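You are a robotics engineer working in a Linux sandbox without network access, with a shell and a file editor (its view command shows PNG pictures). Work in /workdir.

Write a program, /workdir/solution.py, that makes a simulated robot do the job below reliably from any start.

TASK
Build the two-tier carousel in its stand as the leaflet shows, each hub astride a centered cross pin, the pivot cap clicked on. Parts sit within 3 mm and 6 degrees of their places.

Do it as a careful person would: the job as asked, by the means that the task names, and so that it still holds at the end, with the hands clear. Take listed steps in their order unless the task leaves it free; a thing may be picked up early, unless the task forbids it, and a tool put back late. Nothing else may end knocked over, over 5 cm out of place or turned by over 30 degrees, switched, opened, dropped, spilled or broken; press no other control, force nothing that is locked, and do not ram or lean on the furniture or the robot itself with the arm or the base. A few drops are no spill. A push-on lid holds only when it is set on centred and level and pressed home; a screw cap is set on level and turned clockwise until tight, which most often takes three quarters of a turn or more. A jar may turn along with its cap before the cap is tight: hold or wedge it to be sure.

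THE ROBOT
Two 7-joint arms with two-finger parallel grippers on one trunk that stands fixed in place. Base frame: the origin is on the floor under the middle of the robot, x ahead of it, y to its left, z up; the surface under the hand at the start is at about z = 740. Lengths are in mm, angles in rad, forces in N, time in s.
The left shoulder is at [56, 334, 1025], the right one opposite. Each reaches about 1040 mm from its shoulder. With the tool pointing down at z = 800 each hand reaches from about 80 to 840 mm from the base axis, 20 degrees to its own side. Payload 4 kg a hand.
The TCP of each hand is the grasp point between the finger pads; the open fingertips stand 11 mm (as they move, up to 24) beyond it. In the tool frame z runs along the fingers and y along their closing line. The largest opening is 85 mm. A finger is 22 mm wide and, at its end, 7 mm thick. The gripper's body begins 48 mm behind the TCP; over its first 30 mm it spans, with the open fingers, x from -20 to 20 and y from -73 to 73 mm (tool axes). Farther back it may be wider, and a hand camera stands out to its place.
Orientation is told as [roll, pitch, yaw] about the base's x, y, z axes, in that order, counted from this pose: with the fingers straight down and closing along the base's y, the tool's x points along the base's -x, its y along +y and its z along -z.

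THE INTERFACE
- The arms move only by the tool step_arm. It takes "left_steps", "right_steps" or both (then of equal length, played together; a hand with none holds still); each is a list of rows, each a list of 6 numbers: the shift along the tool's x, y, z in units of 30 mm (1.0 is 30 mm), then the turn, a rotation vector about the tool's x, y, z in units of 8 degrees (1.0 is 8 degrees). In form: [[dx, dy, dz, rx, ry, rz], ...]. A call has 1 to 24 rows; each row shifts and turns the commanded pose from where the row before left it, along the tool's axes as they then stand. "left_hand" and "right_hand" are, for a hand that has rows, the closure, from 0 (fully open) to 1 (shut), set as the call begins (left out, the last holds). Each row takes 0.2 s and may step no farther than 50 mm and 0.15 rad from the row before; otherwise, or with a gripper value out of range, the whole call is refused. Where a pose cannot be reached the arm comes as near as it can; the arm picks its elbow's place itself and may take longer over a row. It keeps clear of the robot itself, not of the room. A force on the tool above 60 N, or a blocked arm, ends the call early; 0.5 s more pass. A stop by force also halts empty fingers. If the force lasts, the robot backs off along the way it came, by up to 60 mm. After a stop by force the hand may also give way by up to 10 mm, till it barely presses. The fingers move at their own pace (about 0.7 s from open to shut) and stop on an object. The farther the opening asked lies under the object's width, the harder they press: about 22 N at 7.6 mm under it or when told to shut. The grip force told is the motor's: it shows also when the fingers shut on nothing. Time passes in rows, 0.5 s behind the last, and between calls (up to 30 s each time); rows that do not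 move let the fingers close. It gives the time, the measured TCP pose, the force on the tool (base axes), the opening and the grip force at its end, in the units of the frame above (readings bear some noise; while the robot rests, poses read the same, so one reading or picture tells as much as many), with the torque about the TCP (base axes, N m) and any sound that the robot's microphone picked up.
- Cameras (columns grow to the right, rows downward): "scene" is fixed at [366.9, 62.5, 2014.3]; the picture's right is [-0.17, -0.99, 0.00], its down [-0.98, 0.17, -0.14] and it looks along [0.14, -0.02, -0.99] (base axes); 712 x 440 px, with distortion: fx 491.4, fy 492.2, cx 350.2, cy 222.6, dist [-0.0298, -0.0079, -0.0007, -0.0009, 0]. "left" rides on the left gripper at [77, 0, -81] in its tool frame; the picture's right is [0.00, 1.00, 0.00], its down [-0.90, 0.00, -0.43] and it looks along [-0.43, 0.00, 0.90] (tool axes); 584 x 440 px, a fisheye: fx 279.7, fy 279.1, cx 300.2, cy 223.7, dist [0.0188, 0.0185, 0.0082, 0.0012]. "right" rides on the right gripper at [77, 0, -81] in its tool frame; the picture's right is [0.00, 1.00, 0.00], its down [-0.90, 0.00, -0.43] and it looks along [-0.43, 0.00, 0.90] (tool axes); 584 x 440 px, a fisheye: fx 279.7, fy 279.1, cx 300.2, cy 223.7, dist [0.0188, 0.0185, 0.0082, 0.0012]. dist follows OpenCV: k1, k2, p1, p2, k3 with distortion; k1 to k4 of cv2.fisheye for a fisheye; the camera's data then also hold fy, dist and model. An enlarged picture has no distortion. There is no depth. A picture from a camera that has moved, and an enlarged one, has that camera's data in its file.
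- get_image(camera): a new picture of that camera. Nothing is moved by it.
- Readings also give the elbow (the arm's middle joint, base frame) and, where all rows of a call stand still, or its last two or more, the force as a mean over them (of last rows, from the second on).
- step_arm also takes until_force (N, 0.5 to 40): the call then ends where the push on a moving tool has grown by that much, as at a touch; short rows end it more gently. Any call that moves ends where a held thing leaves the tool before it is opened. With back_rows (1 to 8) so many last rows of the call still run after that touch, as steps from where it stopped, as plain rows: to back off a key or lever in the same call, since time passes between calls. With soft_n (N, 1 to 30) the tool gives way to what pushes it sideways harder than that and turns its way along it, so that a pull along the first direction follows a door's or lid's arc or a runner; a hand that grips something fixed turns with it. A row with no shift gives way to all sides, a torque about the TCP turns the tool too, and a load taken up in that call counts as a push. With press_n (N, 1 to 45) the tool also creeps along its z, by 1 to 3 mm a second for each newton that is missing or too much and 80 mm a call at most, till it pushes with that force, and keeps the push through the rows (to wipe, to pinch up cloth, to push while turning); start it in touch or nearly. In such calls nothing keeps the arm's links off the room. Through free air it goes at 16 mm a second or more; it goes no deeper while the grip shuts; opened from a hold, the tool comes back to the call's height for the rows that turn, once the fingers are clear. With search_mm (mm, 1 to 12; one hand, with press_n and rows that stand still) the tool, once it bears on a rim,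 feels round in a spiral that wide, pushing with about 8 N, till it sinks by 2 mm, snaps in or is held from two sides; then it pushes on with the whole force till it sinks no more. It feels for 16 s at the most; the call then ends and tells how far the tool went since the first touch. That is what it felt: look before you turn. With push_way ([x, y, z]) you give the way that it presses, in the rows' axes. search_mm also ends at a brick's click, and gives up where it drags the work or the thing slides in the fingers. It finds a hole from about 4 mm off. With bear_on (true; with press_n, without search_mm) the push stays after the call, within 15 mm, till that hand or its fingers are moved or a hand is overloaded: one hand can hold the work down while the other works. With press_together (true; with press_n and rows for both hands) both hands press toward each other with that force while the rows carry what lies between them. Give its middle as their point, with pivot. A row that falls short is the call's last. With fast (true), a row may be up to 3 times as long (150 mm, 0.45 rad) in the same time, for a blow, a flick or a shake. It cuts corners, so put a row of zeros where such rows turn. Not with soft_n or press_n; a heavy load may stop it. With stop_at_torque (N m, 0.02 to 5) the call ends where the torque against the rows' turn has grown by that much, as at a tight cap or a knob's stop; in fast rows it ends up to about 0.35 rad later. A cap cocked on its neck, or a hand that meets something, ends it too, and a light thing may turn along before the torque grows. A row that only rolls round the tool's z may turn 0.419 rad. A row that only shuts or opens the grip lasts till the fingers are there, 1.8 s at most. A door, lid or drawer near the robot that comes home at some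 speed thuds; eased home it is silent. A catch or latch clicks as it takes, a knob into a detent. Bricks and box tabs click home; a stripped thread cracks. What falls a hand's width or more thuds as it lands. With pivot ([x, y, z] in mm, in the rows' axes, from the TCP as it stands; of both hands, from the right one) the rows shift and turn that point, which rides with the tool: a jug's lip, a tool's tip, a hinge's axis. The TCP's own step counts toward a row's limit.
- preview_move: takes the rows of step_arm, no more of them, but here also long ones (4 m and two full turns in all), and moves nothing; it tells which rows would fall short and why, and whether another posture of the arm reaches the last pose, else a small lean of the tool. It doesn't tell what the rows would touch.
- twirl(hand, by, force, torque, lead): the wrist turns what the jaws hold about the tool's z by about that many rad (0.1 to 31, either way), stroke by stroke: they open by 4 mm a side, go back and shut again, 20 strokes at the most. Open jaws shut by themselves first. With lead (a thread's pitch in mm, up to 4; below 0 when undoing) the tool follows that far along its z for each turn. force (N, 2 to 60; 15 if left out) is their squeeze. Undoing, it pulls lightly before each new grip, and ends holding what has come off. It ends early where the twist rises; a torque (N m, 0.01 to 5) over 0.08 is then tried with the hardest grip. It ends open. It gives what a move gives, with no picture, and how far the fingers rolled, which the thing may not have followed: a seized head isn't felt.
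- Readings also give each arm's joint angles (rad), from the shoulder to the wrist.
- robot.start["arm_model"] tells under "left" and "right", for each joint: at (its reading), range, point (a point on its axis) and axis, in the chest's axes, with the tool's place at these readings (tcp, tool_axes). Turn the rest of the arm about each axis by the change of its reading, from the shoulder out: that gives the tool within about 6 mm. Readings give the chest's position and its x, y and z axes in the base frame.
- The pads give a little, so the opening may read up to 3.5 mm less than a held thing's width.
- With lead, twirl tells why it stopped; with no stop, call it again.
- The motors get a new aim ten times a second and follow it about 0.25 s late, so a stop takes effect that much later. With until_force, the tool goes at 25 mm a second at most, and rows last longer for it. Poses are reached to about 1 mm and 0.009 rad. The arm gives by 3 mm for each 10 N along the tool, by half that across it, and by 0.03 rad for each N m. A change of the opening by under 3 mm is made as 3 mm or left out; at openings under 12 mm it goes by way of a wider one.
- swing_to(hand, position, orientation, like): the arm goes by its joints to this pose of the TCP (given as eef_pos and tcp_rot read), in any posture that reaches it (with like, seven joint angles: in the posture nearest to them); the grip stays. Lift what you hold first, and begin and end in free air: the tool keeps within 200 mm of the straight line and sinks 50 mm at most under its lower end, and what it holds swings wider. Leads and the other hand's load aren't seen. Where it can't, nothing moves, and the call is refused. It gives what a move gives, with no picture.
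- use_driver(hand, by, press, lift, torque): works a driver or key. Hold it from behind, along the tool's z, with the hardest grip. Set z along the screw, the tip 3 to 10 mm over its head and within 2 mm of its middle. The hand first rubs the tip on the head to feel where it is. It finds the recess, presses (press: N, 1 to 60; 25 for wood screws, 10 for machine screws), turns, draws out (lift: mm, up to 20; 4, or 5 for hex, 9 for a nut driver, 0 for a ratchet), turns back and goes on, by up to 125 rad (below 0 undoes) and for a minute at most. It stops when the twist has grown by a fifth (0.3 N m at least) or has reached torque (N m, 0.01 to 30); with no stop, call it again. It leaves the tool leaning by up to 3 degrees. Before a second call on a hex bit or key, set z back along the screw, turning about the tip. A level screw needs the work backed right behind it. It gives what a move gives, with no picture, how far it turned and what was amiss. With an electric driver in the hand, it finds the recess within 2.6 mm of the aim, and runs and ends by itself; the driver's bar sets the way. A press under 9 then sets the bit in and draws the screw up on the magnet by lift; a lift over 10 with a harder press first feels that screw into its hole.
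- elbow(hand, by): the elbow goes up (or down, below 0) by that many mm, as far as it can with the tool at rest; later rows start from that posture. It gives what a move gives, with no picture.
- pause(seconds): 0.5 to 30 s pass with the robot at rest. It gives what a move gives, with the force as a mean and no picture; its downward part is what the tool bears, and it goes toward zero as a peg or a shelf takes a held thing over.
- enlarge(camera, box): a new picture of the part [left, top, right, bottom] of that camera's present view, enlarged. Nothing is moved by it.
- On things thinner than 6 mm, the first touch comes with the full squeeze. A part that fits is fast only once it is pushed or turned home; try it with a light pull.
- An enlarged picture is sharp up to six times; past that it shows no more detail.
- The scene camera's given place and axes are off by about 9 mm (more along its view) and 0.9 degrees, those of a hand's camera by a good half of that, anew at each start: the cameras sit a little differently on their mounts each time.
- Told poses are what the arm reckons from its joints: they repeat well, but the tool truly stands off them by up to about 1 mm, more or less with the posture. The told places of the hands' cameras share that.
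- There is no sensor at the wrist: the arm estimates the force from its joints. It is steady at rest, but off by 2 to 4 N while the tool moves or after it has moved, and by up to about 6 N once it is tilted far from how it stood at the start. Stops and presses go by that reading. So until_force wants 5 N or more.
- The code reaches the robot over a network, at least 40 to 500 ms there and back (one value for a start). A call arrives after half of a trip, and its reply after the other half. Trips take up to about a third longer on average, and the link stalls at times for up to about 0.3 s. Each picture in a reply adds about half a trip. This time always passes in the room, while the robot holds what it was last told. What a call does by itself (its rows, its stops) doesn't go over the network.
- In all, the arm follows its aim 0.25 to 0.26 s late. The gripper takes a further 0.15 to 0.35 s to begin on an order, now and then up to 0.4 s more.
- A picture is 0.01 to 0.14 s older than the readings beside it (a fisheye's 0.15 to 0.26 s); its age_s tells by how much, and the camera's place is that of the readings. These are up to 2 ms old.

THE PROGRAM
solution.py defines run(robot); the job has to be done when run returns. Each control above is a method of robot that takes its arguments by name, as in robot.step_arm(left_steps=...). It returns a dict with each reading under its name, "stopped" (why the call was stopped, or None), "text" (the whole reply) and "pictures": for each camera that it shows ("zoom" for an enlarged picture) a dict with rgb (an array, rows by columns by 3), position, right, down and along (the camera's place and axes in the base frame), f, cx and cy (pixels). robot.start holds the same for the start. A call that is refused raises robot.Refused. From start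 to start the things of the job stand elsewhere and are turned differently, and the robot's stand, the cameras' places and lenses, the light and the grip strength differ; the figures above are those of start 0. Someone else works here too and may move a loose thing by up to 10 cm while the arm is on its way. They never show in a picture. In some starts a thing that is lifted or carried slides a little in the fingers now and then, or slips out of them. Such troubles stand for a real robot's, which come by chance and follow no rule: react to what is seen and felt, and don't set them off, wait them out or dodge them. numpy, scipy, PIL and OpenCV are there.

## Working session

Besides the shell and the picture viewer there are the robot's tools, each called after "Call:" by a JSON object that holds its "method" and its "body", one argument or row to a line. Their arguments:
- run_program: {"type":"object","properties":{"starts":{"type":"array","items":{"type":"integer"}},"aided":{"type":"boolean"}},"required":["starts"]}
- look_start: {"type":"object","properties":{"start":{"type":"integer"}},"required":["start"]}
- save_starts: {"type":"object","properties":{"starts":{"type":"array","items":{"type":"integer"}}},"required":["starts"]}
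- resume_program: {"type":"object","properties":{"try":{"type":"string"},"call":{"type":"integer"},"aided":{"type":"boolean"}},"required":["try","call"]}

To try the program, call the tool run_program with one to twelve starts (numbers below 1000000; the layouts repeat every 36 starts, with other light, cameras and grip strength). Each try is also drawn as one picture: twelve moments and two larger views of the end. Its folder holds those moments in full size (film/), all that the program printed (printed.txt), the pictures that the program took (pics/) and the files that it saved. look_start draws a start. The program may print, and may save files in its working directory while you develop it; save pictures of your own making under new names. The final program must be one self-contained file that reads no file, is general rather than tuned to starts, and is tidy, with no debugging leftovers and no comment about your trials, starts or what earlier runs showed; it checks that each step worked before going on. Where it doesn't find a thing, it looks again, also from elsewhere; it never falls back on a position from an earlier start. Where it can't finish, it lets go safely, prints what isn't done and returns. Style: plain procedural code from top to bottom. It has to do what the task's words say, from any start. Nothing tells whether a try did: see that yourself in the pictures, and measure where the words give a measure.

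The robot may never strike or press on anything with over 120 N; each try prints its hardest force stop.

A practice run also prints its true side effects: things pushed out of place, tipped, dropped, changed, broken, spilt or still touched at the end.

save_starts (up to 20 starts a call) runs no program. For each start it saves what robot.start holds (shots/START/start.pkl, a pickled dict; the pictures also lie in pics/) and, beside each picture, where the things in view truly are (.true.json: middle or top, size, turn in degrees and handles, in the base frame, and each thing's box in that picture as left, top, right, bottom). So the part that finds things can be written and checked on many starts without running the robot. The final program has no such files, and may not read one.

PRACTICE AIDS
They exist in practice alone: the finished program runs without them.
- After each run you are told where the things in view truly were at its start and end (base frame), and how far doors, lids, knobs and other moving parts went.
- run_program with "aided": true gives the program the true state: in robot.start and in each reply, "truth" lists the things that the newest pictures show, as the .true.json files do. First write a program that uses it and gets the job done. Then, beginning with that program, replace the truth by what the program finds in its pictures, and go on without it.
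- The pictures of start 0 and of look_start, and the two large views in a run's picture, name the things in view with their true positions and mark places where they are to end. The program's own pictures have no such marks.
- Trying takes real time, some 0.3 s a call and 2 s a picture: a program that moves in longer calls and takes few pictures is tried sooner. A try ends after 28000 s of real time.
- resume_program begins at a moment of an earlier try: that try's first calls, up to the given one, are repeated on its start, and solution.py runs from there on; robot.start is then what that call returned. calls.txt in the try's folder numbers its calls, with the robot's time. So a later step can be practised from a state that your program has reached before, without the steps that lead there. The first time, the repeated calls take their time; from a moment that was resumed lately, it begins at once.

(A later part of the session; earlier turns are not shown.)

```bash
cd /workdir; cat src/d_find.py
```

```text
# ---------------------------------------------------------------- finding the parts

SEEN, CLEARLY = 0.3, 0.4


def overlook(hand, point, height=310.0):
    """A picture from above of what lies round a point; a slanted one where the arm or the carousel calls for that."""
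    tilts = (0.0, 0.2, -0.2, 0.4, -0.4, 0.6, -0.6, 0.85, -0.85)
    poses = [shift(*point) @ spin @ way @ lean(0) @ shift(z=-height) for spin in spins(2) for tilt in tilts for way in (turn(y=tilt), turn(x=tilt))]
    covers = [parts[name] for name in fitted if kind_of(name) == "tray"]
    covered = [any(hidden(solid(tubes=[(0, 141, 0, 54)]), cover, (pose @ MOUNT)[:3, 3], point, 12) for cover in covers) for pose in poses]
    begin(hand, [[pose] for pose in poses], np.exp([-2 * math.acos(-pose[2, 2]) - 3 * blind for pose, blind in zip(poses, covered)]))
    return look(hand, point, 300)


def level_grid(low, high, z, pitch):
    x, y = np.meshgrid(np.arange(low[0], high[0], pitch), np.arange(low[1], high[1], pitch))
    return np.dstack([x, y, np.full_like(x, z)])


def paleness(image):
    """0 on the wood, about 0.4 on the foam and about 1 on the parts, whatever the shadows."""
    blue = cv2.GaussianBlur(image[..., 2] - image[..., 0], (0, 0), 1.0)
    return np.clip((blue - np.percentile(blue, 10)) / 0.45, 0, 1.4)


def clutter(view, bare, scale):
    """About 1 where edges or another colour show something on the bare floor of a tray, and 0 elsewhere. scale is in pixels a mm."""
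    image = cv2.GaussianBlur(view["image"], (0, 0), max(0.9, 0.6 * scale))
    blue = image[..., 2] - image[..., 0]
    marked = (np.hypot(*np.gradient(image.mean(-1))) * scale > 0.025) | (blue > np.median(blue[bare]) + 0.12)
    disc = cv2.getStructuringElement(cv2.MORPH_ELLIPSE, (int(16 * scale) | 1,) * 2)
    return cv2.morphologyEx(np.float32(marked & bare), cv2.MORPH_CLOSE, disc)


def unexplained(view, name=None):
    """The paleness of a picture, with the known parts blotted out, except for the one named. After a mishap, loose trays show their clutter."""
    pale, bare, scale = paleness(view["image"]), np.zeros(view["image"].shape[:2], np.uint8), 1.0
    for other, pose in sorted(parts.items(), key=lambda part: part[1][2, 3]):
        pixels, depth = project(view, carry(pose, MODELS[kind_of(other)]["runs"]))
        pixels, is_open = np.round(pixels[depth.min(1) > 30]).astype(np.int32), kind_of(other) == "tray" and other not in fitted
        if other != name and len(pixels):
            hull = cv2.convexHull(pixels.reshape(-1, 2))
            scale = view["f"] / np.median(depth) if is_open and np.median(depth) > 100 else scale
            cv2.fillConvexPoly(pale, hull, 0.3)
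            cv2.fillConvexPoly(bare, hull, int(is_open))
            cv2.polylines(bare, pixels, False, 0, math.ceil(7 * scale))
    return np.where(bare, clutter(view, bare > 0, scale), pale) if job.get("upset") and bare.any() else pale


def speckle(view):
    grey = view["image"].mean(-1)
    grain = np.abs(grey - cv2.GaussianBlur(grey, (0, 0), 2.0))
    return cv2.medianBlur(np.clip(grain * 3000, 0, 255).astype(np.uint8), 9) * (paleness(view["image"]) < 0.75) / np.float32(255)


def mosaic(views, grid, layer):
    """A map of what a layer of the pictures shows at the grid's points, mostly as seen from straight above."""
    total, weights = np.zeros(grid.shape[:2], np.float32), np.full(grid.shape[:2], 1e-12, np.float32)
    for view in views:
        pixels = project(view, grid)[0]
        weight = unit(camera_pose(view)[:3, 3] - grid)[..., 2] ** 40 * past_fingers(view, grid)
        total += weight * sample(layer(view), pixels)
        weights += weight
    return total / weights


def outlines(lying, views, low, high, count):
    """The poses, clearest first, at which the views show a pale patch as long and wide as these edge points, each with its contrast."""
    pitch = 1.5
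    middle, half = (lying.min(0) + lying.max(0)) / 2, np.ptp(lying[:, :2], axis=0) / 2
    grid = level_grid(low, high, middle[2], pitch)
    pale = mosaic(views, grid, unexplained)
    size = pale.shape[::-1]
    side = int(math.hypot(*size))
    depth = np.clip(half, 3, 7)
    beyond = 4 + 0.12 * np.ptp(lying[:, 2])
    angles = np.arange(0, math.pi, np.clip(0.7 * (half.min() + 2) / half.max(), 0.05, 0.2))
    scores = []
    for angle in angles:
        onto = cv2.getRotationMatrix2D((size[0] / 2, size[1] / 2), math.degrees(angle), 1)
        onto[:, 2] += (side - np.array(size)) / 2
        turned, steps = cv2.warpAffine(pale, onto, (side, side), borderMode=cv2.BORDER_REPLICATE), []
        for axis in (0, 1):
            length = 2 * max(half[1 - axis] - 0.6 * half[axis], 0.4 * half[1 - axis], 1.5)
            strips = cv2.blur(turned, tuple(int(v / pitch) | 1 for v in np.roll([depth[axis], length], axis)))
            inner, outer = round((half[axis] - depth[axis] / 2 - 0.5) / pitch), round((half[axis] + beyond) / pitch)
            steps += [np.roll(strips, way * inner, 1 - axis) - np.roll(strips, way * outer, 1 - axis) for way in (1, -1)]
        scores.append(cv2.warpAffine(reduce(np.minimum, steps) / 2 + sum(steps) / 8, onto, size, flags=cv2.WARP_INVERSE_MAP))
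    best, found = np.max(scores, 0), []
    for _ in range(count):
        row, column = np.unravel_index(best.argmax(), best.shape)
        if best[row, column] < 0.18:
            break
        angle = angles[np.argmax([score[row, column] for score in scores])]
        found.append((shift(*grid[row, column, :2]) @ turn(z=angle) @ shift(*-middle[:2]), best[row, column]))
        best[np.all(np.abs(carry(inv(found[-1][0]), grid) - middle)[..., :2] < half + 12, -1)] = 0
    return found


def past_fingers(view, points):
    pixels = project(view, points)[0]
    return in_picture(view, pixels) & (pixels[..., 1] - view["centre"][1] < 0.17 * view["f"])


def yaws(kind, resting):
    """The turns by which a resting part may differ from the heading of its outline, and how closely one of them is right."""
    if kind == "pole":
        return (0, math.pi), 0.02
    if kind in ("pin", "partition") or (kind in ("collar", "cap") and abs(resting[2, 2]) > 0.99):
        return (0,), 0.05
    return np.arange(0, QUARTER if abs(resting[2, 2]) > 0.99 else 2 * math.pi, 0.27), 0.15


def middle_of(kind, pose):
    return carry(pose, (MODELS[kind]["skin"].min(0) + MODELS[kind]["skin"].max(0)) / 2)


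def stands_out(view, kind, pose):
    """Whether a part at this pose looks pale, with mostly wood and foam round it rather than the floor."""
    radius = 25 + np.ptp(MODELS[kind]["skin"], axis=0).max() / 2
    around = middle_of(kind, pose) + np.array([carry(spin, (radius, 0, 0)) for spin in spins(24)])
    pale = unexplained(view)
    inside, outside = (sample(pale, project(view, points[None])[0]) for points in (carry(pose, MODELS[kind]["skin"]), around))
    return inside.mean() > 0.36 and np.mean(outside < 0.7) > 0.4


def sightings(kinds, resting, views, low, high, count):
    """Up to count parts, of these like-sized kinds, that rest so (a pose at x = y = 0) between low and high and are not yet known.

    Each is told as its pose and its support for each of the kinds. The last view is the present one: what it shows is enlarged.
    """
    floor = SOCKET_Z - 20 if kinds == ["socket"] else floor_under(kinds[0], resting)
    lying = carry(resting, MODELS[kinds[0]]["runs"].reshape(-1, 3))
    lying = lying[lying[:, 2] > floor - 1]
    found = []
    for place, contrast in outlines(lying, views, low, high, count + 12):
        middle = shift(*carry(place, (lying.min(0) + lying.max(0)) / 2))
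        if len(found) == count or any(distance(shape, pose, middle[:3, 3]) < -25 for shape, pose in furniture[:2]):
            continue
        if len(views) == 1 and not stands_out(views[0], kinds[0], place @ resting):
            continue
        near = sorted(views, key=lambda view: norm(project(view, middle[:3, 3])[0] - 292))
        near = [dict(view, floor=floor) for view in near[:2]]
        spun, play = yaws(kinds[0], resting)
        guesses = [middle @ turn(z=spin) @ inv(middle) @ place @ resting for spin in spun]
        balls = [focus(kinds[0], guess) for guess in guesses[:dict(tray=0, pole=2).get(kinds[0], 1)]]
        closer = [look(views[-1]["hand"], point, radius + 10, floor) for point, radius in balls if past_fingers(views[-1], point)]
        fits, spread = {}, [4, 4, 0.7, 0.005, 0.005, play]
        for kind in kinds:
            pose = max((fit(kind, guess, closer or near[:1], spread, middle) for guess in guesses), key=lambda result: result[1])[0]
            pose, support = fit(kind, pose, closer or near, np.multiply(spread, 0.5), middle)
            fits[kind] = pose, support - max(0, 0.33 - contrast)
        if clearness(fits) > SEEN:
            found.append(fits)
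    return found


def clearness(fits):
    return max(support for _, support in fits.values())


def calibrate(hand, spot):
    """Finds how a camera sits on its mount, from the speckles of the foam round a spot as several poses show them.

    Tells whether it saw enough of them.
    """
    stops = [(0, 0, -95, 0, 0, 0.9), (0, 0, -95, 0, 0, 0), (0, 0, -95, 0, 0, -0.9), (0, 0, -200, 0, 0, -0.9), (0, 0, -200, 0, 0, 0.9),
             (-30, 50, -135, 0, 0, 0), (30, -50, -135, 0, 0, 0), (0, 0, -120, 0, 0.4, 0), (0, 0, -120, 0, -0.3, 0)]
    outward = spot - arms[hand]["points"][1]
    above = [shift(*spot) @ turn(z=math.atan2(outward[1], outward[0])) @ lean(tilt) @ turn(z=math.pi) for tilt in (0.1, 0.3, 0.5)]
    ways, views = [[pose @ nudge(stop) for stop in stops] for pose in above], []
    for pose in ways[begin(hand, ways, np.array([1, 0.8, 0.6]))]:
        move(hand, pose, 45)
        views.append(look(hand, spot, 0.5 * norm(pose[:3, 3] - spot) + 40))
    grid, sift, marks = level_grid(spot - 100, spot + 100, FOAM_Z, 0.4), cv2.SIFT_create(1500, contrastThreshold=0.02), []
    for view in views:
        grey = np.exp(sample(view["image"], project(view, grid)[0])).mean(-1)
        keys, codes = sift.detectAndCompute(np.clip(grey * 100 / np.median(grey), 0, 255).astype(np.uint8), None)
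        points = grid[0, 0] + 0.4 * np.array([(*key.pt, 0) for key in keys])
        marks.append((points, project(view, points)[0], codes))
    pairs = []
    for i, j in combinations(range(len(views)), 2):
        found = cv2.BFMatcher().knnMatch(marks[i][2], marks[j][2], k=2)
        same = np.array([(a.queryIdx, a.trainIdx) for a, b in found if a.distance < 0.7 * b.distance], int).reshape(-1, 2)
        if len(same) >= 15:
            apart = marks[i][0][same[:, 0]] - marks[j][0][same[:, 1]]
            same = same[norm(apart - np.median(apart, 0), axis=1) < 4]
        if len(same) >= 15:
            same = same[::max(1, len(same) // 80)]
            pairs.append((views[i], marks[i][1][same[:, 0]], views[j], marks[j][1][same[:, 1]]))
    if len(pairs) < 12:
        return False

    def on_foam(view, pixels, z):
        camera = camera_pose(view)
        rays = np.c_[(pixels - view["centre"]) / view["f"], np.ones(len(pixels))] @ camera[:3, :3].T
        return (camera[:2, 3] + rays[:, :2] * (z - camera[2, 3]) / rays[:, 2:]).ravel()

    def mismatch(x):
        mount_error[hand] = x[:6]
        z = FOAM_Z + x[6]
        return np.concatenate([on_foam(a, in_a, z) - on_foam(b, in_b, z) for a, in_a, b, in_b in pairs] + [np.full(50, 0.3 * x[6])])

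    mount_error[hand] = least_squares(mismatch, np.zeros(7), loss="soft_l1", f_scale=0.3, x_scale=[1, 1, 1] + [0.005] * 3 + [1]).x[:6]
    return True


TABLE_LOW, TABLE_HIGH = (170, -760), (900, 660)
SURVEY = {"left": ((400, 330), (720, 140), (720, 400)), "right": ((400, -130), (400, -480), (720, -480), (720, -150))}
LYING = turn(x=QUARTER)
LAID_OUT = dict(tray=shift(z=TABLE_Z), socket=shift(z=SOCKET_Z), partition=shift(z=771), pole=shift(z=781.5) @ LYING, pin=shift(z=775) @ LYING,
                hub=shift(z=FOAM_Z), collar=shift(z=FOAM_Z), cap=shift(z=FOAM_Z))
FALLEN = dict(tray=[turn()], partition=[LYING], pole=[LYING], pin=[LYING], cap=[turn(), LYING, turn(x=2.26)],
              collar=[turn(), turn(x=2.32), turn(x=math.pi)],
              hub=[turn(), turn(x=2.16), turn(x=math.pi)] + [LYING @ turn(z=roll) for roll in (0, 0.52, -0.52)])
STOCK = [(["tray"], 2), (["socket"], 1), (["pole"], 1), (["partition"], 8), (["hub", "collar"], 2), (["pin"], 2), (["cap"], 1)]


def survey():
    """Looks the table over, calibrates both cameras on the foam mats and notes where the parts are."""
    views, mats = [], {}
    for hand, side in (("left", 1), ("right", -1)):
        park(other_hand(hand))
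        own = [overlook(hand, np.array([x, y, FOAM_Z])) for x, y in SURVEY[hand]]
        grid = level_grid(TABLE_LOW, TABLE_HIGH, FOAM_Z, 3)
        foam = cv2.blur(mosaic(own, grid, speckle), (31, 61)) * (side * grid[..., 1] > 0)
        mats[hand] = grid[foam > 0.75 * foam.max()].mean(0)
        between = np.mean([mats["left"], mats.get("right", mats["left"] - (0, 600, 0))], 0)
        furniture[1:] = [(LEAFLET, shift(mats[hand][0] + 85, between[1], TABLE_Z) @ turn(y=0.47))]
        if not any(calibrate(hand, mats[hand] + aside) for aside in ((0, 0, 0), (-25, 50, 0), (-25, -50, 0))):
            raise Trouble("the %s camera cannot be calibrated" % hand)
        views += own + [overlook(hand, mats[hand], 280)]
    seen = []
    for kinds, count in STOCK:
        seen.append(sightings(kinds, LAID_OUT[kinds[0]], views, TABLE_LOW, TABLE_HIGH, count * len(kinds)))
        enrol(kinds, count, seen[-1])
    for (kinds, count), found in zip(STOCK, seen):
        looks = search(kinds, [LAID_OUT[kinds[0]]], mats["left" if kinds == ["partition"] else "right"])
        while len(found) < count * len(kinds):
            found += [fits for fits in next(looks)[:1] if clearness(fits) > CLEARLY]
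            enrol(kinds, count, found)
    furniture.extend((PIN_RESTS, parts[name]) for name in ("pin 1", "pin 2"))
    furniture.extend([mat_under(138, 298, "partition"), mat_under(156, 388, "pole", "pin", "hub", "cap")])


def mat_under(width, length, *kinds):
    """The shape and the pose of the foam mat on which parts of these kinds are laid out."""
    points = np.vstack([carry(pose, MODELS[kind_of(name)]["skin"]) for name, pose in parts.items() if kind_of(name) in kinds])
    middle, size, angle = cv2.minAreaRect(np.float32(points[:, :2]))
    x, y = sorted((width / 2, length / 2), reverse=size[0] > size[1])
    return solid([((-x, -y, TABLE_Z - FOAM_Z), (x, y, 0))]), shift(*middle, FOAM_Z) @ turn(z=math.radians(angle))


def enrol(kinds, count, found):
    """Gives the parts found their kinds, by their looks, and their numbers, by their places."""
    found = sorted(found, key=lambda fits: fits[kinds[-1]][1] - fits[kinds[0]][1])
    for kind, some in zip(kinds, (found[:count], found[count:])):
        poses = sorted((fits[kind][0] for fits in some), key=lambda pose: pose[0, 3] if kind == "pin" else -pose[1, 3])
        for number, pose in enumerate(poses, 1):
            parts[kind if count == 1 else "%s %d" % (kind, number)] = pose


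def squared(pose, bearing):
    """The pose of a square part, turned by quarters so that it heads nearest to a bearing."""
    return pose @ turn(z=QUARTER * round((bearing - heading(pose)) / QUARTER))


def look_down(point, height=280.0):
    """A picture from above by a hand that is free."""
    hand = other_hand(*held) if held else "left" if point[1] > 0 else "right"
    park(other_hand(hand))
    return overlook(hand, point, height)


def search(kinds, restings, spot):
    """Looks for parts that are not yet known: round a spot from three sides, and then all over the table.

    For each picture it yields the sightings, clearest first.
    """
    near = [np.r_[spot[:2] + aside, FOAM_Z] for aside in ((0, 0), (-40, -90), (-40, 90))]
    spots = [np.array([x, y, FOAM_Z]) for x in (380, 560, 760) for y in (-520, -260, 0, 260, 500)]
    for point in near + sorted(spots, key=lambda point: norm(point - spot)):
        try:
            views = [look_down(point)]
        except NoWay:
            continue
        seen = [fits for resting in restings for fits in sightings(kinds, resting, views, point - 260, point + 260, 2)]
        yield sorted(seen, key=clearness, reverse=True)
    raise Trouble("a %s is not to be found" % " or ".join(kinds))


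def trace(name, views):
    """Moves a fallen pole or pin to where it best covers a pale streak in the views, and tells whether there is one."""
    sections, ends, swerve = dict(pin=([(-30, 31, 3)], [-PIN_HALF, PIN_HALF], 0.25),
                                  pole=([(-40, 0, 7.5), (5, 90, POLE_R)], [-FOOT], 0.1))[kind_of(name)]
    probes = [(along, side * (radius + step), -np.sign(step)) for low, high, radius in sections for along in range(low, high, 6)
              for side in (1, -1) for step in (-2.5, -0.8, 0.8, 2.5)]
    probes += [(end + np.sign(end) * (2 + step), 0, -3 * np.sign(step)) for end in ends for step in (-6, -2, 2, 6)]
    along, across, weights = np.transpose(probes)
    pales = [np.minimum(unexplained(view, name), 0.9) for view in views]
    tries = np.zeros((1, 6))
    for scale in np.geomspace(1, 0.02, 8):
        tries = np.resize(tries, (6000, 6)) + scale * session["random"].normal(0, [15, 15, 15, swerve, swerve, 0], (6000, 6))
        origins = carry(parts[name], tries[:, None, :3])
        axes = Rotation.from_rotvec(tries[:, 3:]).apply([0, 0, 1])[:, None] @ parts[name][:3, :3].T
        contrast = np.zeros(len(tries))
        for view, pale in zip(views, pales):
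            points = origins + along[:, None] * axes + across[:, None] * unit(np.cross(axes, origins - camera_pose(view)[:3, 3]))
            contrast += sample(pale, project(view, points)[0]) @ weights / weights.clip(0).sum() / len(views)
        tries = tries[np.argsort(-contrast)[:40]]
    if contrast.max() > 0.25:
        parts[name] = parts[name] @ nudge(tries[0])
    return contrast.max() > 0.25


def riders(name):
    return [rider for other, base in fitted.items() if base == name for rider in [other] + riders(other)]


def displace(name, change):
    """Notes that a part has moved, together with what sits on it."""
    for moved in [name] + riders(name):
        parts[moved] = change @ parts[moved]
```

```bash
cd /workdir; sed -n 1,380p src/e_handle.py
```

```text
# ---------------------------------------------------------------- handling the parts

LEAN = math.radians(42)
WIDTHS = dict(pole=19.0, pin=6.0, hub=30.0, tray=62.0, partition=5.0, collar=32.0, cap=27.0)
SPANS = dict(pin=[6.0], partition=[50.0], collar=[58.0], hub=[56.0, 36.0], cap=[27.0, 30.0])
ALONG_PIN = np.array([[0, 1, 0, 0], [0, 0, 1, 0], [1, 0, 0, 0], [0, 0, 0, 1.0]])
HOVER = 55.0
LET_GO = dict(pole=0.0, pin=21.5, hub=0.0, tray=0.0, partition=1.0, collar=0.5, cap=0.5)


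def width_of(kind):
    """How wide the part in work is where it is gripped."""
    return job["rough"] or WIDTHS[kind]


def jaw_room(kind, width=None):
    return (width or width_of(kind)) + (16 if kind in ("partition", "pin") else 20)


def pinch(kind, x, z, tilt=LEAN):
    """The tool's pose when the lowest corner of the fingers, shut on a part, is at x and z."""
    return shift(x, 0, z) @ lean(tilt) @ shift(-11 * np.sign(tilt), 0, -fingertip(WIDTHS[kind]))


def grasps(name):
    """The tool poses, in the part's frame, by which it can be held, each with a liking for it."""
    kind, pose = kind_of(name), parts.get(name, np.eye(4))

    def deepest(z):
        return max(1.4, carry(pose, (0, 0, z))[2] - floor_under(kind, pose) - 0.4)

    if kind == "pole":
        down, depth = math.atan2(-pose[2, 1], -pose[2, 0]), 8.0 if job["upset"] else 3.6
        return [(turn(z=down + roll) @ pinch(kind, -min(depth, deepest(z)), z, tilt), (1 - 2 * abs(abs(roll) - 0.4)) * (z / 95) ** 2)
                for roll in (0, 0.12, -0.12, 0.25, -0.25, 0.4, -0.4, 0.55, -0.55)
                for z, tilt in ((95, 0.785), (95, 0.68), (80, 0.9), (68, 1.0))]
    if kind == "pin":
        return [(end @ turn(z=roll) @ ALONG_PIN @ pinch(kind, x, -share * min(8.5, deepest(x * end[2, 2]))),
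                 (1 - abs(roll)) * share ** 2 / (1 + abs(x + 7) / 3))
                for end in (np.eye(4), turn(y=math.pi)) for roll in (0, 0.2, -0.2, 0.35, -0.35) for x in (-2, -7, -13, -19) for share in (1, 0.65)]
    if kind == "partition":
        return [(spin @ pinch(kind, x - 5 * np.sign(tilt), 5, tilt), (1 - (x / 48) ** 2) * (1 - 0.3 * abs(tilt)))
                for spin in spins(2) for x in (0, 25, -25, 38, -38) for tilt in (0, 0.12, -0.12, 0.25, -0.25, 0.5, -0.5, 0.72, -0.72)]
    count, x, z = dict(hub=(4, -0.2, 18.0), tray=(4, -1.3, 6.5), collar=(24, 0, 5.2), cap=(24, 0, 2.7))[kind]
    return [(spin @ pinch(kind, x - 4.5 * toppled(kind, pose), z), math.exp(-16 * (pose @ spin)[2, 1] ** 2)) for spin in spins(count)]


def rough_grasps(name, width):
    """The same for a part that has fallen awkwardly: any hold across or along it, by that width.

    Those from below or by one end are liked best, since they leave the other hand room for the proper grasp.
    """
    kind, pose, options = kind_of(name), parts[name], []
    if kind == "partition":
        lines = [shift(x=end) @ turn(x=side) for end in (36, -36, 20, -20) for side in (QUARTER, -QUARTER)]
    elif width == SPANS[kind][0]:
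        levels = dict(pin=(0, 20, -20), hub=(11.5,), collar=(2,), cap=(7, 12))[kind]
        lines = [turn(z=math.atan2(pose[2, 1], pose[2, 0])) @ spin @ shift(z=level) for spin in spins(16) for level in levels]
    else:
        lines = [shift(z=width / 2) @ turn(x=side) for side in (QUARTER, -QUARTER)]
    floor = lowest(kind, pose) + (0.4 if kind == "pin" else -0.6)
    for jaws, tilt in product(pose @ np.array(lines), np.linspace(-1.16, 1.16, 9)):
        jaws = jaws @ turn(y=math.atan2(-jaws[2, 0], -jaws[2, 2]) + tilt)
        ahead, slope, down = np.abs(jaws[2, :3])
        depth = min(6, (jaws[2, 3] - floor - 11 * ahead - (width / 2 + 7) * slope) / max(down, 0.1))
        if slope < 0.4 and (depth > 1 or (kind in ("pin", "partition") and slope < 0.1)):
            grasp = inv(pose) @ jaws @ shift(z=depth - fingertip(width))
            liking = abs(grasp[0, 3]) / 72 if kind == "partition" else 0.5 if toppled(kind, pose) and grasp[2, 2] > 0.45 else 0.01
            options.append((grasp, liking * (1 - 0.8 * abs(tilt)) * (1 - 2 * slope)))
    return options


def last_grasp(kind, grasp):
    """Where the tool is, in a part's frame, when that has gone all the way in. A pin is then held by its end."""
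    if kind == "pin":
        return shift(*-grasp[:3, 3]) @ grasp @ inv(lean(LEAN)) @ pinch(kind, -7 - LET_GO[kind], -8.5)
    return shift(z=LET_GO[kind]) @ grasp


def site(name):
    """Where a part belongs: the part that takes it, its possible poses on that, and its gates, which are the distances from
    there at which it has to enter something."""
    kind, number = kind_of(name), int((name.split() + [1])[1]) - 1
    hole = HOLES[number // 4 if kind == "partition" else number]
    if kind == "pole":
        return "socket", spins(2), [FOOT]
    if kind == "pin":
        rolls = (0, 0.35, -0.35, 0.7, -0.7)
        return "pole", [shift(z=hole) @ spin @ turn(x=roll) @ inv(ALONG_PIN) @ end for spin in spins(2) for roll in rolls
                        for end in (np.eye(4), turn(y=math.pi))], [PIN_HALF + POLE_R]
    if kind == "partition":
        slot = turn(z=(0, 2, 1, 3)[number % 4] * QUARTER) @ shift(SLOT_R, 0, TRAY_FLOOR + 25)
        return "tray %d" % (number // 4 + 1), [slot @ spin for spin in spins(2)], [TRAY_TOP - TRAY_FLOOR]
    if kind == "tray":
        hub = inv(parts["pole"]) @ parts["hub %d" % (number + 1)]
        seat = shift(*carry(hub, (0, 0, HUB_FLANGE))) @ turn(z=heading(hub))
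        return "pole", [seat @ spin for spin in spins(4)], [POLE_TOP - seat[2, 3], HUB_TOP - HUB_FLANGE]
    hub = hole + 3 - HUB_SLOT
    height, count = dict(hub=(hub, 4), collar=(hub + HUB_FLANGE + TRAY_FLOOR + 50, 24), cap=(POLE_TOP - CAP_BORE, 24))[kind]
    return "pole", [shift(z=height) @ spin for spin in spins(count)], [POLE_TOP - height] + [HUB_SLOT] * (kind == "hub")


def outward(kind, seat, in_hand):
    """The direction in which a held part comes away from its seat."""
    return seat[:3, 2] * (np.sign(inv(in_hand)[2, 3]) if kind == "pin" else 1)


def withdrawn(kind, seat, in_hand, back):
    """The tool's pose while the part that it holds is still that far from its seat."""
    return shift(*back * outward(kind, seat, in_hand)) @ seat @ inv(in_hand)


def backed_off(kind, pose, back):
    """The tool's pose when it has left a fitted part: straight up from a partition, otherwise along the fingers."""
    return shift(z=back) @ pose if kind == "partition" else pose @ shift(z=-back)


def placing_way(kind, seat, in_hand, gates):
    way = [withdrawn(kind, seat, in_hand, back) for back in np.linspace(gates[0] + 22, LET_GO[kind], 2 + int(gates[0] / 70))]
    return way + [backed_off(kind, way[-1], 50)]


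def way_up(name, grasp):
    """The direction in which the tool leaves a loose part's place: upward or, from under the carousel, back along the fingers."""
    sheltered = "tray 1" in fitted and norm(parts[name][:2, 3] - parts["pole"][:2, 3]) < 170
    return -(parts[name] @ grasp)[:3, 2] if sheltered else np.array([0, 0, 1])


def taking_way(name, grasp):
    return [shift(*HOVER * way_up(name, grasp)) @ parts[name] @ grasp, parts[name] @ grasp]


def placing_ease(hand, name, options):
    """How easily the hand fits a part that it holds by each of these grasps."""
    kind, (base, seats, gates) = kind_of(name), site(name)
    ways = [placing_way(kind, parts[base] @ seat, inv(grasp), gates) for grasp in options for seat in seats]
    return postures(hand, ways, jaw_room(kind, WIDTHS[kind]), (name, *HANDS))[1].reshape(len(options), -1).max(1)


def choose(name):
    """How well the better hand serves both for taking a part and for fitting it.

    Also tells that hand, its grasps, a liking for each, and their width if they are rough ones.
    """
    kind, best = kind_of(name), (0, None, None, None, 0)
    floor = floor_under(kind, parts[name])
    offers = {0: grasps(name), **{width: rough_grasps(name, width) for width in SPANS.get(kind, []) if job["upset"]}}
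    for hand, rough in product(HANDS, filter(offers.get, offers)):
        options, liking = map(np.array, zip(*offers[rough]))
        for failed in job["shunned"]:
            liking *= [0.2 if norm(gap(failed, parts[name] @ grasp)[3:]) < 0.5 else 1 for grasp in options]
        ways = [taking_way(name, grasp) for grasp in options]
        taking = postures(hand, ways, jaw_room(kind, rough or WIDTHS[kind]), (name, *HANDS), floor)[1]
        able = [k for k in np.argsort(-taking * liking)[:max(3, 170 // len(site(name)[1]))] if taking[k] > 0]
        if able:
            placing = liking[able] * (1 if rough else placing_ease(hand, name, options[able]))
            merit = np.max(taking[able] * placing) * (1.0 if (hand == "left") == (parts[name][1, 3] > 0) else 0.6)
            best = max(best, (merit, hand, options[able], placing, rough), key=lambda choice: choice[0])
    return best


def plan_holes():
    """The socket takes the pole either way round; its frame is turned to the way that suits both the pole and the pins."""
    lying, merits = parts["pole"], []
    sockets = [parts["socket"], parts["socket"] @ turn(z=QUARTER)]
    for socket in sockets:
        parts.update(socket=socket, pole=socket)
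        pins = min(choose("pin 1")[0], choose("pin 2")[0])
        parts["pole"] = lying
        merits.append(pins * choose("pole")[0] ** 0.5)
    parts["socket"] = sockets[np.argmax(merits)]


# ---------------------------------------------------------------- measuring at close range

PLAY = dict(socket=[2, 2, 0.7, 0.001, 0.001, 0.02], pole=[1.2, 1.2, 0.4, 0.003, 0.003, 0.01], tray=[1.5, 1.5, 1, 0.012, 0.012, 0.02])


def refit(kind, guess, views, spread, basis, others):
    """A fit near the guess, or one farther off where that is clearly better."""
    near = fit(kind, guess, views, spread, basis, others)
    far = fit(kind, guess, views, np.multiply(spread, 4), basis, others)
    if far[1] > near[1] + 0.03:
        far = fit(kind, far[0], views, spread, basis, others)
    return far if far[1] > near[1] + 0.07 else near


def upsets(kind, pose):
    """Other poses in which a part that has fallen may lie and look much the same."""
    if kind == "partition":
        return [pose @ shift(-5 * end, 0, 7 * abs(end)) @ turn(y=0.125 * end) @ turn(x=side) for end in (0, 1, -1) for side in (0, 0.1, -0.1)]
    if kind in ("pole", "pin"):
        return [pose @ turn(z=roll) for roll in np.arange(-1.5, 1.6, 0.25) if kind == "pole"]
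    middle = shift(*middle_of(kind, pose))
    return [shift(z=8) @ middle @ spin @ turn(x=0.35) @ inv(middle @ spin) @ pose for spin in spins(6)]


def levelled(name):
    """The base's axes at a part's telling features."""
    return shift(*focus(kind_of(name), parts[name])[0])


def neighbours(name, point):
    """The things that may hide some of a part from a camera that looks at this point."""
    return [(kind_of(other), pose) for other, pose in parts.items() if other != name and distance(MODELS[kind_of(other)], pose, point) < 150]


def measure(name, views, spread, basis=None, needed=SEEN, elsewhere=()):
    """Refits a part to the views, and tells whether it was seen there. It may also be at one of the poses listed elsewhere."""
    others = neighbours(name, carry(views[0]["tool"], (40, 0, -20)))
    results = [refit(kind_of(name), guess, views, spread, basis, others) for guess in [parts[name], *elsewhere]]
    pose, support = max(results, key=lambda result: result[1] + 0.05 * (result is results[0]))
    if support > needed:
        displace(name, pose @ inv(parts[name]))
    return support > needed


def pads(hand):
    """A frame, in the tool's, between the finger pads and level with the held part."""
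    name, in_hand = held[hand]
    return shift(z=fingertip(width_of(kind_of(name))) - 10) @ turn(y=math.atan2(in_hand[0, 2], in_hand[2, 2]))


def measure_load(hand, view):
    """Refits the held part in the hand, and tells whether it was seen there. A partition shows only its edge."""
    name, in_hand = held[hand]
    kind = kind_of(name)
    others = [(kind_of(other), inv(view["tool"]) @ parts[other]) for other in ("pole", "socket") if other in parts]
    spread = [0.6, 0.3, 1.5, 0.004, 0.015, 0.03 if kind == "pole" else 0.004]
    if kind == "partition" and not job["rough"]:
        spread = [0.01, 0.3, 0.01, 0.004, 0.0001, 0.004]
    pose, support = refit(kind, in_hand, [dict(view, tool=np.eye(4), floor=-1000, load=[])], spread, pads(hand), others)
    if support > SEEN:
        held[hand] = (name, pose)
    return support > SEEN


def witness(hand):
    """The other hand looks from the side how a pin or a partition lies in the fingers, which their own camera sees end on."""
    (name, in_hand), other = held[hand], other_hand(hand)
    kind, base, where = kind_of(name), site(name)[0], tool(hand)
    point = carry(where @ in_hand, (0, 0, -15 * (kind == "partition")))
    choices = list(product((0, math.pi), (0, 0.35, -0.35, 0.7, -0.7), (1.0, 1.2), (170, 280, 420)))
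    bearing = math.atan2(where[1, 1], where[0, 1])
    try:
        begin(other, [[shift(*point) @ turn(z=bearing + side + aslant) @ lean(tilt) @ shift(z=-far)] for side, aslant, tilt, far in choices],
              np.array([math.exp(-abs(aslant) - far / 500) for _, aslant, _, far in choices]))
    except NoWay:
        return
    view = look(other, point, 90)
    seen, support = fit(kind_of(base), parts[base], [view], [1.5, 1.5, 1.5, 0.001, 0.001, 0.001], None, neighbours(base, point))
    if support > SEEN:
        view["tool"] = parts[base] @ inv(seen) @ view["tool"]
    pose, support = refit(kind, where @ in_hand, [view], [1.5, 0.05, 2.5, 0.001, 0.03, 0.001], where @ pads(hand), neighbours(name, point))
    if support > SEEN:
        held[hand] = (name, inv(where) @ pose)
    for posture in session["path"][-2::-1]:
        swing(other, posture)


def stereo(hand, point, radius, floor=0.0, reach=30, orbit=False):
    """Two pictures of a point, from left and right of where the tool is; in an orbit the tool turns round the point."""
    def aside(share):
        return shift(*point) @ turn(z=0.17 * share) @ shift(*-point) @ aim[hand] if orbit else aim[hand] @ shift(y=reach * share)

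    views = []
    for pose in [farthest(hand, [aside(side * k / 3) for k in (1, 2, 3)]) for side in (1, -1)]:
        move(hand, pose)
        views.append(look(hand, point, radius, floor))
    return views


def close_up(hand, name):
    """Two pictures of a part that lies under the fingers. They open wide for a partition, so that both its ends show."""
    kind, middle = kind_of(name), aim[hand]
    grip(hand, 85 if kind == "partition" else jaw_room(kind))
    views = stereo(hand, *focus(kind, parts[name]), floor_under(kind, parts[name]), 60 if kind == "pole" and job["upset"] else 30)
    move(hand, middle)
    grip(hand, jaw_room(kind))
    return views


def examine(name, views, elsewhere=()):
    """Refits a loose part to views from close by, and tells whether it is there. After a mishap it may lie askew."""
    kind = kind_of(name)
    if not job["upset"]:
        tilt = 0.02 if kind in ("partition", "pole") else 0.003
        return measure(name, views, [2, 2, 0.7, tilt, tilt, 0.025], levelled(name), CLEARLY)
    return ((kind not in ("pole", "pin") or trace(name, views))
            and measure(name, views, [2, 2, 1.5, 0.03, 0.03, 0.025], levelled(name), CLEARLY, [*elsewhere, *upsets(kind, parts[name])]))


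def confirm(name, poses):
    """Looks from close by whether a part lies in one of these poses, which are all at one place."""
    kind = kind_of(name)
    point, radius = focus(kind, poses[0])
    for height in (130, 250):
        with suppress(NoWay):
            parts[name] = poses[0]
            views = stereo(look_down(point, height)["hand"], point, radius + 15, min(floor_under(kind, pose) for pose in poses), 50)
            return examine(name, views, poses[1:])
    return False


def refind(name):
    """Finds a loose part that is not where it was. The pole is taken to point much the same way as before."""
    kind, last, checked = kind_of(name), parts.pop(name), []
    fallen = [shift(z=z - lowest(kind, pose)) @ pose for pose in FALLEN[kind] for z in (FOAM_Z, TABLE_Z, SOCKET_Z - 20, SOCKET_Z)]
    for seen in search([kind], [LAID_OUT[kind]] + fallen, middle_of(kind, last)):
        poses = [fits[kind][0] for fits in seen]
        if kind == "pole":
            poses = [pose if pose[:3, 2] @ last[:3, 2] > 0 else pose @ shift(z=POLE_TOP - FOOT) @ turn(y=math.pi) for pose in poses]
        places = np.array([middle_of(kind, pose) for pose in poses])
        for number, place in enumerate(places):
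            alike = np.flatnonzero(norm(places - place, axis=1) < 45)
            if alike[0] == number and sum(norm(place - other) < 45 for other in checked) < 3:
                if confirm(name, [poses[k] for k in alike]):
                    return
                del parts[name]
                checked.append(place)


def refind_stand():
    """Looks from above whether the stand has moved."""
    if not fitted:
        last = parts.pop("socket")
        try:
            seen = next(filter(None, search(["socket"], [LAID_OUT["socket"]], last[:3, 3])))
            last = squared(seen[0]["socket"][0], heading(last))
        finally:
            parts["socket"] = last
        return
    top = ["socket", *[name for name in fitted if kind_of(name) == "tray"]][-1]
    view = dict(look_down(parts[top][:3, 3]), floor=parts[top][2, 3] - 20)
    pose, support = max((fit(kind_of(top), shift(x, y) @ parts[top], [view], [4, 4, 0.3, 0.001, 0.001, 0.04], None, [("pole", parts["pole"])])
                         for x, y in product((0, -15, 15), repeat=2)), key=lambda result: result[1])
    if support > SEEN:
        displace("socket", pose @ inv(parts[top]))


# ---------------------------------------------------------------- taking and fitting a part

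TRIES = [(0, 0, 0), (0, 0, 0), (1, 0, 0), (-1, 0, 0), (0, 0, 1), (0, 0, -1), (0, 0.8, 0), (0, -0.8, 0), (2, 0, 0), (-2, 0, 0), (0, 0, 2), (0, 0, -2)]


def take(hand, name, pose, grasp, width):
    """Shuts the fingers, which are round the part."""
    offset = gap(tool(hand), pose @ grasp)
    grip(hand, max(0.0, width - 10))
    if not -3.5 < now[hand + "_width"] - width < 1.5:
        raise Trouble("the fingers missed the %s" % name)
    opening[hand] = round(now[hand + "_width"])
    held[hand] = (name, shift(offset[0], 0, offset[2]) @ inv(grasp))
    parts.pop(name, None)
    fitted.pop(name, None)


def release(hand):
    name, in_hand = held.pop(hand)
    parts[name] = tool(hand) @ in_hand
    grip(hand, jaw_room(kind_of(name)))


def hover(name):
    """Brings open fingers over a loose part and measures it there. Returns the hand and its grasp."""
    kind = kind_of(name)
    if kind == "pole":
        plan_holes()
    best = choose(name)
    twin = max(other for other in parts if kind_of(other) == kind and other not in fitted)
    if best[0] < 0.1 and twin != name and not job["upset"]:
        parts[name], parts[twin] = parts[twin], parts[name]
        second = choose(name)
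        if second[0] > 2 * best[0]:
            best = second
        else:
            parts[name], parts[twin] = parts[twin], parts[name]
    merit, hand, options, liking, job["rough"] = best
    if not merit:
        raise Lost("neither hand can take the %s to its place" % name)
```

```bash
cd /workdir; sed -n 381,700p src/e_handle.py; cat src/f_run.py
```

```text
    park(other_hand(hand))
    grip(hand, jaw_room(kind))
    ways = [taking_way(name, grasp) for grasp in options]
    grasp = options[begin(hand, ways, liking, skip=[name], floor=floor_under(kind, parts[name]))]
    if not examine(name, close_up(hand, name)):
        raise Lost("the %s is not where it was" % name)
    return hand, grasp


def fetch(name):
    """Picks a loose part up. If it lies much otherwise than was thought, the grasp is chosen anew."""
    kind, expected = kind_of(name), parts[name]
    hand, grasp = hover(name)
    if np.any(np.abs(gap(expected, parts[name])) > [6, 6, 6, 0.15, 0.15, 0.15]):
        hand, grasp = hover(name)
    (point, radius), up = focus(kind, parts[name]), way_up(name, grasp)
    try:
        for height in (30, 0):
            goal = shift(*height * up) @ parts[name] @ grasp
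            if move(hand, goal, 5, until_force=7) if height else settle(hand, goal):
                raise Trouble("the fingers met something at the %s" % name)
            view = look(hand, point, radius, floor_under(kind, parts[name]))
            if not measure(name, [view], [0.5, 0.5, 0.4, 0.003, 0.003, 0.005], levelled(name), SEEN if kind == "pole" else CLEARLY):
                raise Lost("the %s is no longer under the fingers" % name)
        job.update(hand=hand, origin=parts[name], grasp=last_grasp(kind, grasp))
        take(hand, name, parts[name], grasp, width_of(kind))
    except Trouble:
        job["shunned"].append(aim[hand])
        grip(hand, jaw_room(kind))
        move(hand, shift(*HOVER * up) @ aim[hand])
        raise
    if move(hand, shift(*25 * up) @ aim[hand], 4, until_force=15):
        raise Trouble("the %s did not come up freely" % name)
    move(hand, farthest(hand, [shift(*HOVER * up * k / 3) @ aim[hand] for k in (1, 2, 3)]), 15)


def meetings(giver, first, second):
    """Poses of a part, over the table, at which two hands that hold it by these grasps come from above and from their own sides."""
    random, side = session["random"], 1 if giver == "left" else -1
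    poses = [shift(*random.uniform([380, -350, 900], [680, 350, 1250])) @ turn(*Rotation.random(random_state=random).as_rotvec())
             for _ in range(1500)]
    return [pose for pose in poses if all(side * sign * (pose @ grasp)[1, 2] < -0.2 and (pose @ grasp)[2, 2] < 0
                                          for grasp, sign in ((first, 1), (second, -1)))][:60]


def hand_over(giver):
    """Passes a part that was picked up toppled to the other hand, which takes it by a proper grasp."""
    name, taker = held[giver][0], other_hand(giver)
    kind, fingers = kind_of(name), gripper_shape(opening[giver])
    if not measure_load(giver, look(giver, *focus(kind, tool(giver) @ held[giver][1]))):
        raise Trouble("the %s is not seen in the hand" % name)
    first, room = inv(held[giver][1]), WIDTHS[kind] + 14
    options, merits = map(np.array, zip(*grasps(name)))
    merits *= [np.clip(distance(fingers, first, carry(grasp, skin(gripper_shape(room), 4))).min(), 0, 10) for grasp in options]
    merits *= placing_ease(taker, name, options) * toppled(kind, job["origin"])
    if not merits.any():
        raise Trouble("the other hand cannot take the %s over" % name)
    choices = [(pose, options[k], merits[k]) for k in np.argsort(-merits)[:4] for pose in meetings(giver, first, options[k])]
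    ways = [[pose @ shift(z=height) @ grasp for height in (90, 1.5)] for pose, grasp, _ in choices]
    liking = postures(taker, ways, room, HANDS)[1] * [merit * math.exp(-pose[2, 3] / 400) for pose, _, merit in choices]
    chosen = begin(giver, [[pose @ first, pose @ first @ shift(z=-70)] for pose, _, _ in choices], liking)
    grip(taker, room)
    begin(taker, [ways[chosen]], skip=HANDS)
    part, grasp, wide = tool(giver) @ held[giver][1], choices[chosen][1], jaw_room(kind)
    try:
        if move(taker, part @ shift(z=25) @ grasp, 5, until_force=8) or settle(taker, part @ shift(z=1.5) @ grasp):
            raise Trouble("the hands do not meet at the %s" % name)
        take(taker, name, part, grasp, WIDTHS[kind])
    except Trouble:
        grip(taker, room)
        move(taker, ways[chosen][0], 5, until_force=10)
        park(taker)
        raise
    del held[giver]
    job.update(hand=taker, grasp=last_grasp(kind, grasp), rough=0, origin=shift(*job["origin"][:2, 3], floor_under(kind, job["origin"])))
    grip(giver, wide)
    move(giver, aim[giver] @ shift(z=-70), 5, until_force=10)
    park(giver)


def seat_of(name):
    base, seats, _ = site(name)
    return parts[base] @ seats[job["seat"]]


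def target(hand, back):
    """The tool's pose while its load is still that far from its seat."""
    name, in_hand = held[hand]
    return withdrawn(kind_of(name), seat_of(name), in_hand, back)


def way_out(name):
    return outward(kind_of(name), seat_of(name), inv(job["grasp"]))


def still_out(hand, name):
    """How far a part, held or not, is from its seat."""
    pose = tool(hand) @ held[hand][1] if hand in held else parts[name]
    ends = [(-55, 0, 0), (55, 0, 0)] if kind_of(name) == "partition" else [(0, 0, 0)]
    return max((carry(pose, ends) - carry(seat_of(name), ends)) @ way_out(name))


def sight(hand, twice=False):
    """Looks at the held part and at what takes it, and refits both. A tray hides the pole till it is on it."""
    name, in_hand = held[hand]
    kind, (base, _, gates) = kind_of(name), site(name)
    hiding = kind == "tray" and still_out(hand, name) > gates[0] - 30
    height, radius = dict(pole=(0, 75), partition=(-10, 120), tray=(25, 65)).get(kind, (0, 55))
    point = carry(tool(hand) @ in_hand, (0, 0, height))
    views = stereo(hand, point, radius, orbit=kind == "tray") if twice and not hiding else [look(hand, point, radius)]
    if not measure_load(hand, views[-1]) and kind != "partition":
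        raise Trouble("the %s is not seen in the hand" % name)
    if not hiding:
        views = [dict(view, load=[(kind, view["tool"] @ held[hand][1])]) for view in views]
        thorough = twice and kind != "tray"
        if not measure(base, views, np.multiply(PLAY[kind_of(base)], 1 if thorough else 0.4)) and thorough:
            raise Trouble("the %s is not where it was" % base)


def line_up(hand, gate):
    """Lines the held part up by sight in front of a gate."""
    name = held[hand][0]
    if move(hand, target(hand, gate + 20), 5, until_force=10):
        raise Trouble("the %s sticks on its way in" % name)
    sight(hand, twice=gate == site(name)[2][0] or kind_of(name) == "tray")
    move(hand, target(hand, gate + 12))


def enter(hand, gate):
    """Feeds the held part through a gate; where it catches, it backs off, looks again and tries a little aside."""
    name = held[hand][0]
    kind, base = kind_of(name), site(name)[0]
    first_seen = parts[base]
    for number, (ahead, across, spin) in enumerate(sorted(TRIES, key=lambda step: kind == "pole" and any(step[:2]))):
        in_hand = held[hand][1]
        closing = in_hand[1, :3]
        aside = shift(*ahead * np.cross(closing, (0, 0, 1)) + across * closing) @ turn(z=spin * dict(pole=0.05, partition=0.004).get(kind, 0.02))
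        if not settle(hand, target(hand, gate + 2.5) @ in_hand @ aside @ inv(in_hand)):
            move(hand, target(hand, max(gate - 5.5, 0)) @ in_hand @ aside @ inv(in_hand), 1.2, until_force=7)
        sight(hand)
        if still_out(hand, name) < gate - 3.5:
            held[hand] = (name, held[hand][1] @ inv(aside))
            return
        move(hand, shift(*8 * way_out(name)) @ aim[hand], 4)
        displace(base, first_seen @ inv(parts[base]))
        if number == 1 and kind in ("pin", "partition"):
            witness(hand)
        line_up(hand, gate)
    raise Trouble("the %s does not go in" % name)


def present(hand):
    """Takes the held part to where it starts on its way in."""
    name, in_hand = held[hand]
    kind, (base, seats, gates) = kind_of(name), site(name)
    job["seat"] = begin(hand, [placing_way(kind, parts[base] @ seat, in_hand, gates) for seat in seats])


def feed(hand):
    """Takes the held part through each gate that is still ahead, feeds it in as far as it can be held, and lets it go."""
    name = held[hand][0]
    kind, (base, _, gates) = kind_of(name), site(name)
    for gate in gates:
        if still_out(hand, name) > gate - 3.5:
            line_up(hand, gate)
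            enter(hand, gate)
    short = max(0, (carry(seat_of(name), job["grasp"][:3, 3]) - target(hand, 0)[:3, 3]) @ way_out(name))
    if still_out(hand, name) > short + 10:
        move(hand, target(hand, short + 6), 5, until_force=10)
    move(hand, target(hand, short), 1.5, until_force=7)
    sight(hand)
    if still_out(hand, name) > short + dict(pole=28, tray=6, partition=12, collar=10, cap=6).get(kind, 2.5):
        raise Trouble("the %s does not go home" % name)
    release(hand)
    fitted[name] = base


def misfit(hand, name):
    """Stands back from a part that is let go at its place, and measures how far off its seat it is.

    It counts in mm along the way in, in twos of mm across it, where the seat guides the part, and in twos of degrees.
    """
    kind, (base, _, gates) = kind_of(name), site(name)
    grip(hand, jaw_room(kind))
    for back in (50, 75, 40):
        move(hand, backed_off(kind, parts[name] @ job["grasp"], back), 5, until_force=10)
        views = close_up(hand, name)
        measure(base, views, PLAY[kind_of(base)])
        caught = [shift(*gate * way_out(name)) @ seat_of(name) for gate in gates if gate < 25]
        caught += [parts[name] @ shift(z=slid) for slid in (-8, -4, 4, 8) if kind == "pin"]
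        caught += [seat_of(name) @ shift(z=11 * abs(end)) @ turn(y=0.2 * end) for end in (0, 1, -1) if kind == "partition"]
        if measure(name, views, [0.25 if kind == "partition" else 1, 1, 1.5, 0.012, 0.012, 0.015], elsewhere=caught):
            offset = gap(seat_of(name), parts[name]) * [0.5, 0.5, 1, 29, 29, 29]
            offset[2] = offset[2] if kind == "pin" else max(0, offset[2] - 0.7)
            return np.abs(offset).max()
    del fitted[name]
    raise Lost("the %s is not seen in its place" % name)


def regrasp(hand, name):
    """Takes a part anew that is part way in; a pin, by its end."""
    goal = parts[name] @ job["grasp"]
    if move(hand, backed_off(kind_of(name), goal, 6), 5, until_force=8) or settle(hand, goal):
        raise Trouble("the fingers met something at the %s" % name)
    take(hand, name, parts[name], job["grasp"], WIDTHS[kind_of(name)])


def withdraw(hand):
    """Draws the held part out of what takes it."""
    name = held[hand][0]
    if "seat" in job:
        left = site(name)[2][0] + 22 - still_out(hand, name)
        if left > 2 and move(hand, shift(*left * way_out(name)) @ aim[hand], 5, until_force=15):
            raise Trouble("the %s does not come out again" % name)


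def open_places(hand, kind):
    """Poses on the open table, on a hand's own side, in which the part in work lies as it did."""
    origin, middle = job["origin"], np.array([parts["socket"][0, 3], furniture[1][1][1, 3]])
    lying = shift(*-middle_of(kind, origin)[:2], TABLE_Z - lowest(kind, origin)) @ origin
    spots = level_grid(middle - (0, 560), middle + (260, 561), TABLE_Z + 10, 40).reshape(-1, 3)
    things = furniture + [(MODELS[kind_of(name)], pose) for name, pose in parts.items()]
    room = np.min([distance(shape, pose, spots + (0, 0, z)) for shape, pose in things for z in (0, 105)], 0)
    remote = norm(spots[:, :2] - arms[hand]["points"][1, :2] - (450, 0), axis=1)
    return [shift(*spots[k, :2]) @ spin @ lying for k in np.argsort(remote / 8 - np.minimum(room, 140))[:8] for spin in spins(8)]


def put_back(hand):
    """Sets the held part down where it was taken from or, if it lay awkwardly there, in the open."""
    name, in_hand = held[hand]
    places = open_places(hand, kind_of(name)) if job["rough"] else [job["origin"]]
    job["origin"] = places[begin(hand, [[shift(z=z) @ place @ inv(in_hand) for z in (HOVER, 6)] for place in places], floor=TABLE_Z)]
    move(hand, shift(z=20) @ job["origin"] @ inv(in_hand), 5, until_force=7)
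    measure_load(hand, look(hand, *focus(kind_of(name), tool(hand) @ in_hand)))
    move(hand, shift(z=0.5) @ job["origin"] @ inv(held[hand][1]), 3, until_force=7)
    release(hand)
    move(hand, shift(z=HOVER) @ aim[hand])


def recover():
    """After a mishap: gets the held part clear of the carousel, and looks again where the stand is."""
    hand = job.get("hand")
    if hand in held:
        withdraw(hand)
        if kind_of(held[hand][0]) == "partition" and not job["rough"]:
            witness(hand)
        else:
            with suppress(NoWay):
                put_back(hand)
    if job.pop("seat", None) is not None:
        refind_stand()


def is_lost(name, trouble):
    """Whether a part has to be searched for. One that slipped over its place, or over where it lay, is first looked for there."""
    if not isinstance(trouble, Slip):
        return isinstance(trouble, Lost)
    if "seat" in job:
        parts[name], fitted[name] = parts[name] if kind_of(name) == "pin" else seat_of(name), site(name)[0]
    elif norm(parts[name][:2, 3] - job["origin"][:2, 3]) < 30:
        parts[name] = job["origin"]
    else:
        return True
    return False


def install(name):
    """Takes a part to its place and sees that it sits there. After a mishap it goes on from wherever the part then is."""
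    job.clear()
    job.update(upset=False, rough=0, shunned=[])
    allowed, lost = 0.8 if kind_of(name) == "pin" else 2.2, False
    for _ in range(16):
        if lost:
            refind(name)
        try:
            lost = False
            if name not in fitted:
                recover()
                if not held:
                    fetch(name)
                if job["rough"]:
                    hand_over(job["hand"])
                present(job["hand"])
            elif misfit(job["hand"], name) < allowed:
                return
            else:
                allowed = min(3.0, allowed + 0.2)
                regrasp(job["hand"], name)
            feed(job["hand"])
        except Trouble as trouble:
            print("Trouble: %s." % trouble)
            job["upset"], lost = True, is_lost(name, trouble)
    raise Trouble("the %s could not be fitted" % name)


def press_cap():
    """Presses the cap straight down with shut fingers, harder each time, till it clicks."""
    top = shift(*carry(parts["cap"], (0, 0, CAP_TOP + 35)))
    choices = list(product(spins(12), (0.0, 0.12, 0.25)))
    ways = [[top @ spin @ lean(tilt) @ shift(z=-fingertip(6))] for spin, tilt in choices]
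    liking = np.array([1 - 2 * tilt for _, tilt in choices])
    hand = handier(ways, liking)
    above = ways[begin(hand, ways, liking)][0]
    grip(hand, 0)
    for force in (25, 35, 45):
        move(hand, shift(z=-31) @ above, 8, until_force=8)
        call("step_arm", **{hand + "_steps": [[0.0] * 6] * 8}, press_n=force, push_way=(-above[2, :3]).tolist())
        move(hand, shift(z=40) @ aim[hand])
        aim[hand] = tool(hand)
        if job["clicked"]:
            return
    raise Trouble("the cap does not click on")


def connect(robot):
    now.update(robot.start)
    session.update({"robot": robot, "at rest": True, "lenses": robot.start["pictures"]})
    for hand in HANDS:
        learn_arm(hand, robot.start)
        aim[hand], opening[hand], mount_error[hand] = tool(hand), 85.0, np.zeros(6)
# ---------------------------------------------------------------- the job

STEPS = ["pole", "pin 1", "hub 1", "tray 1", "partition 1", "partition 2", "partition 3", "partition 4", "collar 1",
         "pin 2", "hub 2", "tray 2", "partition 5", "partition 6", "partition 7", "partition 8", "collar 2", "cap"]


def stand_clear():
    """Sets down what is still held, and takes both hands away."""
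    for hand in HANDS:
        try:
            if hand in held:
                withdraw(hand)
                put_back(hand)
        except Trouble:
            if hand in held:
                move(hand, shift(z=-300) @ aim[hand], 5, until_force=7)
                release(hand)
                move(hand, aim[hand] @ shift(z=-50))
        try:
            park(hand)
        except Trouble as trouble:
            print("Trouble: %s." % trouble)


def run(robot):
    connect(robot)
    left = list(STEPS)
    try:
        survey()
        while left:
            install(left[0])
            left.pop(0)
        press_cap()
        print("The carousel is built.")
    except Trouble as trouble:
        print("Stopped: %s. Not done: %s." % (trouble, ", ".join(left + ["the cap's click"])))
    stand_clear()
```

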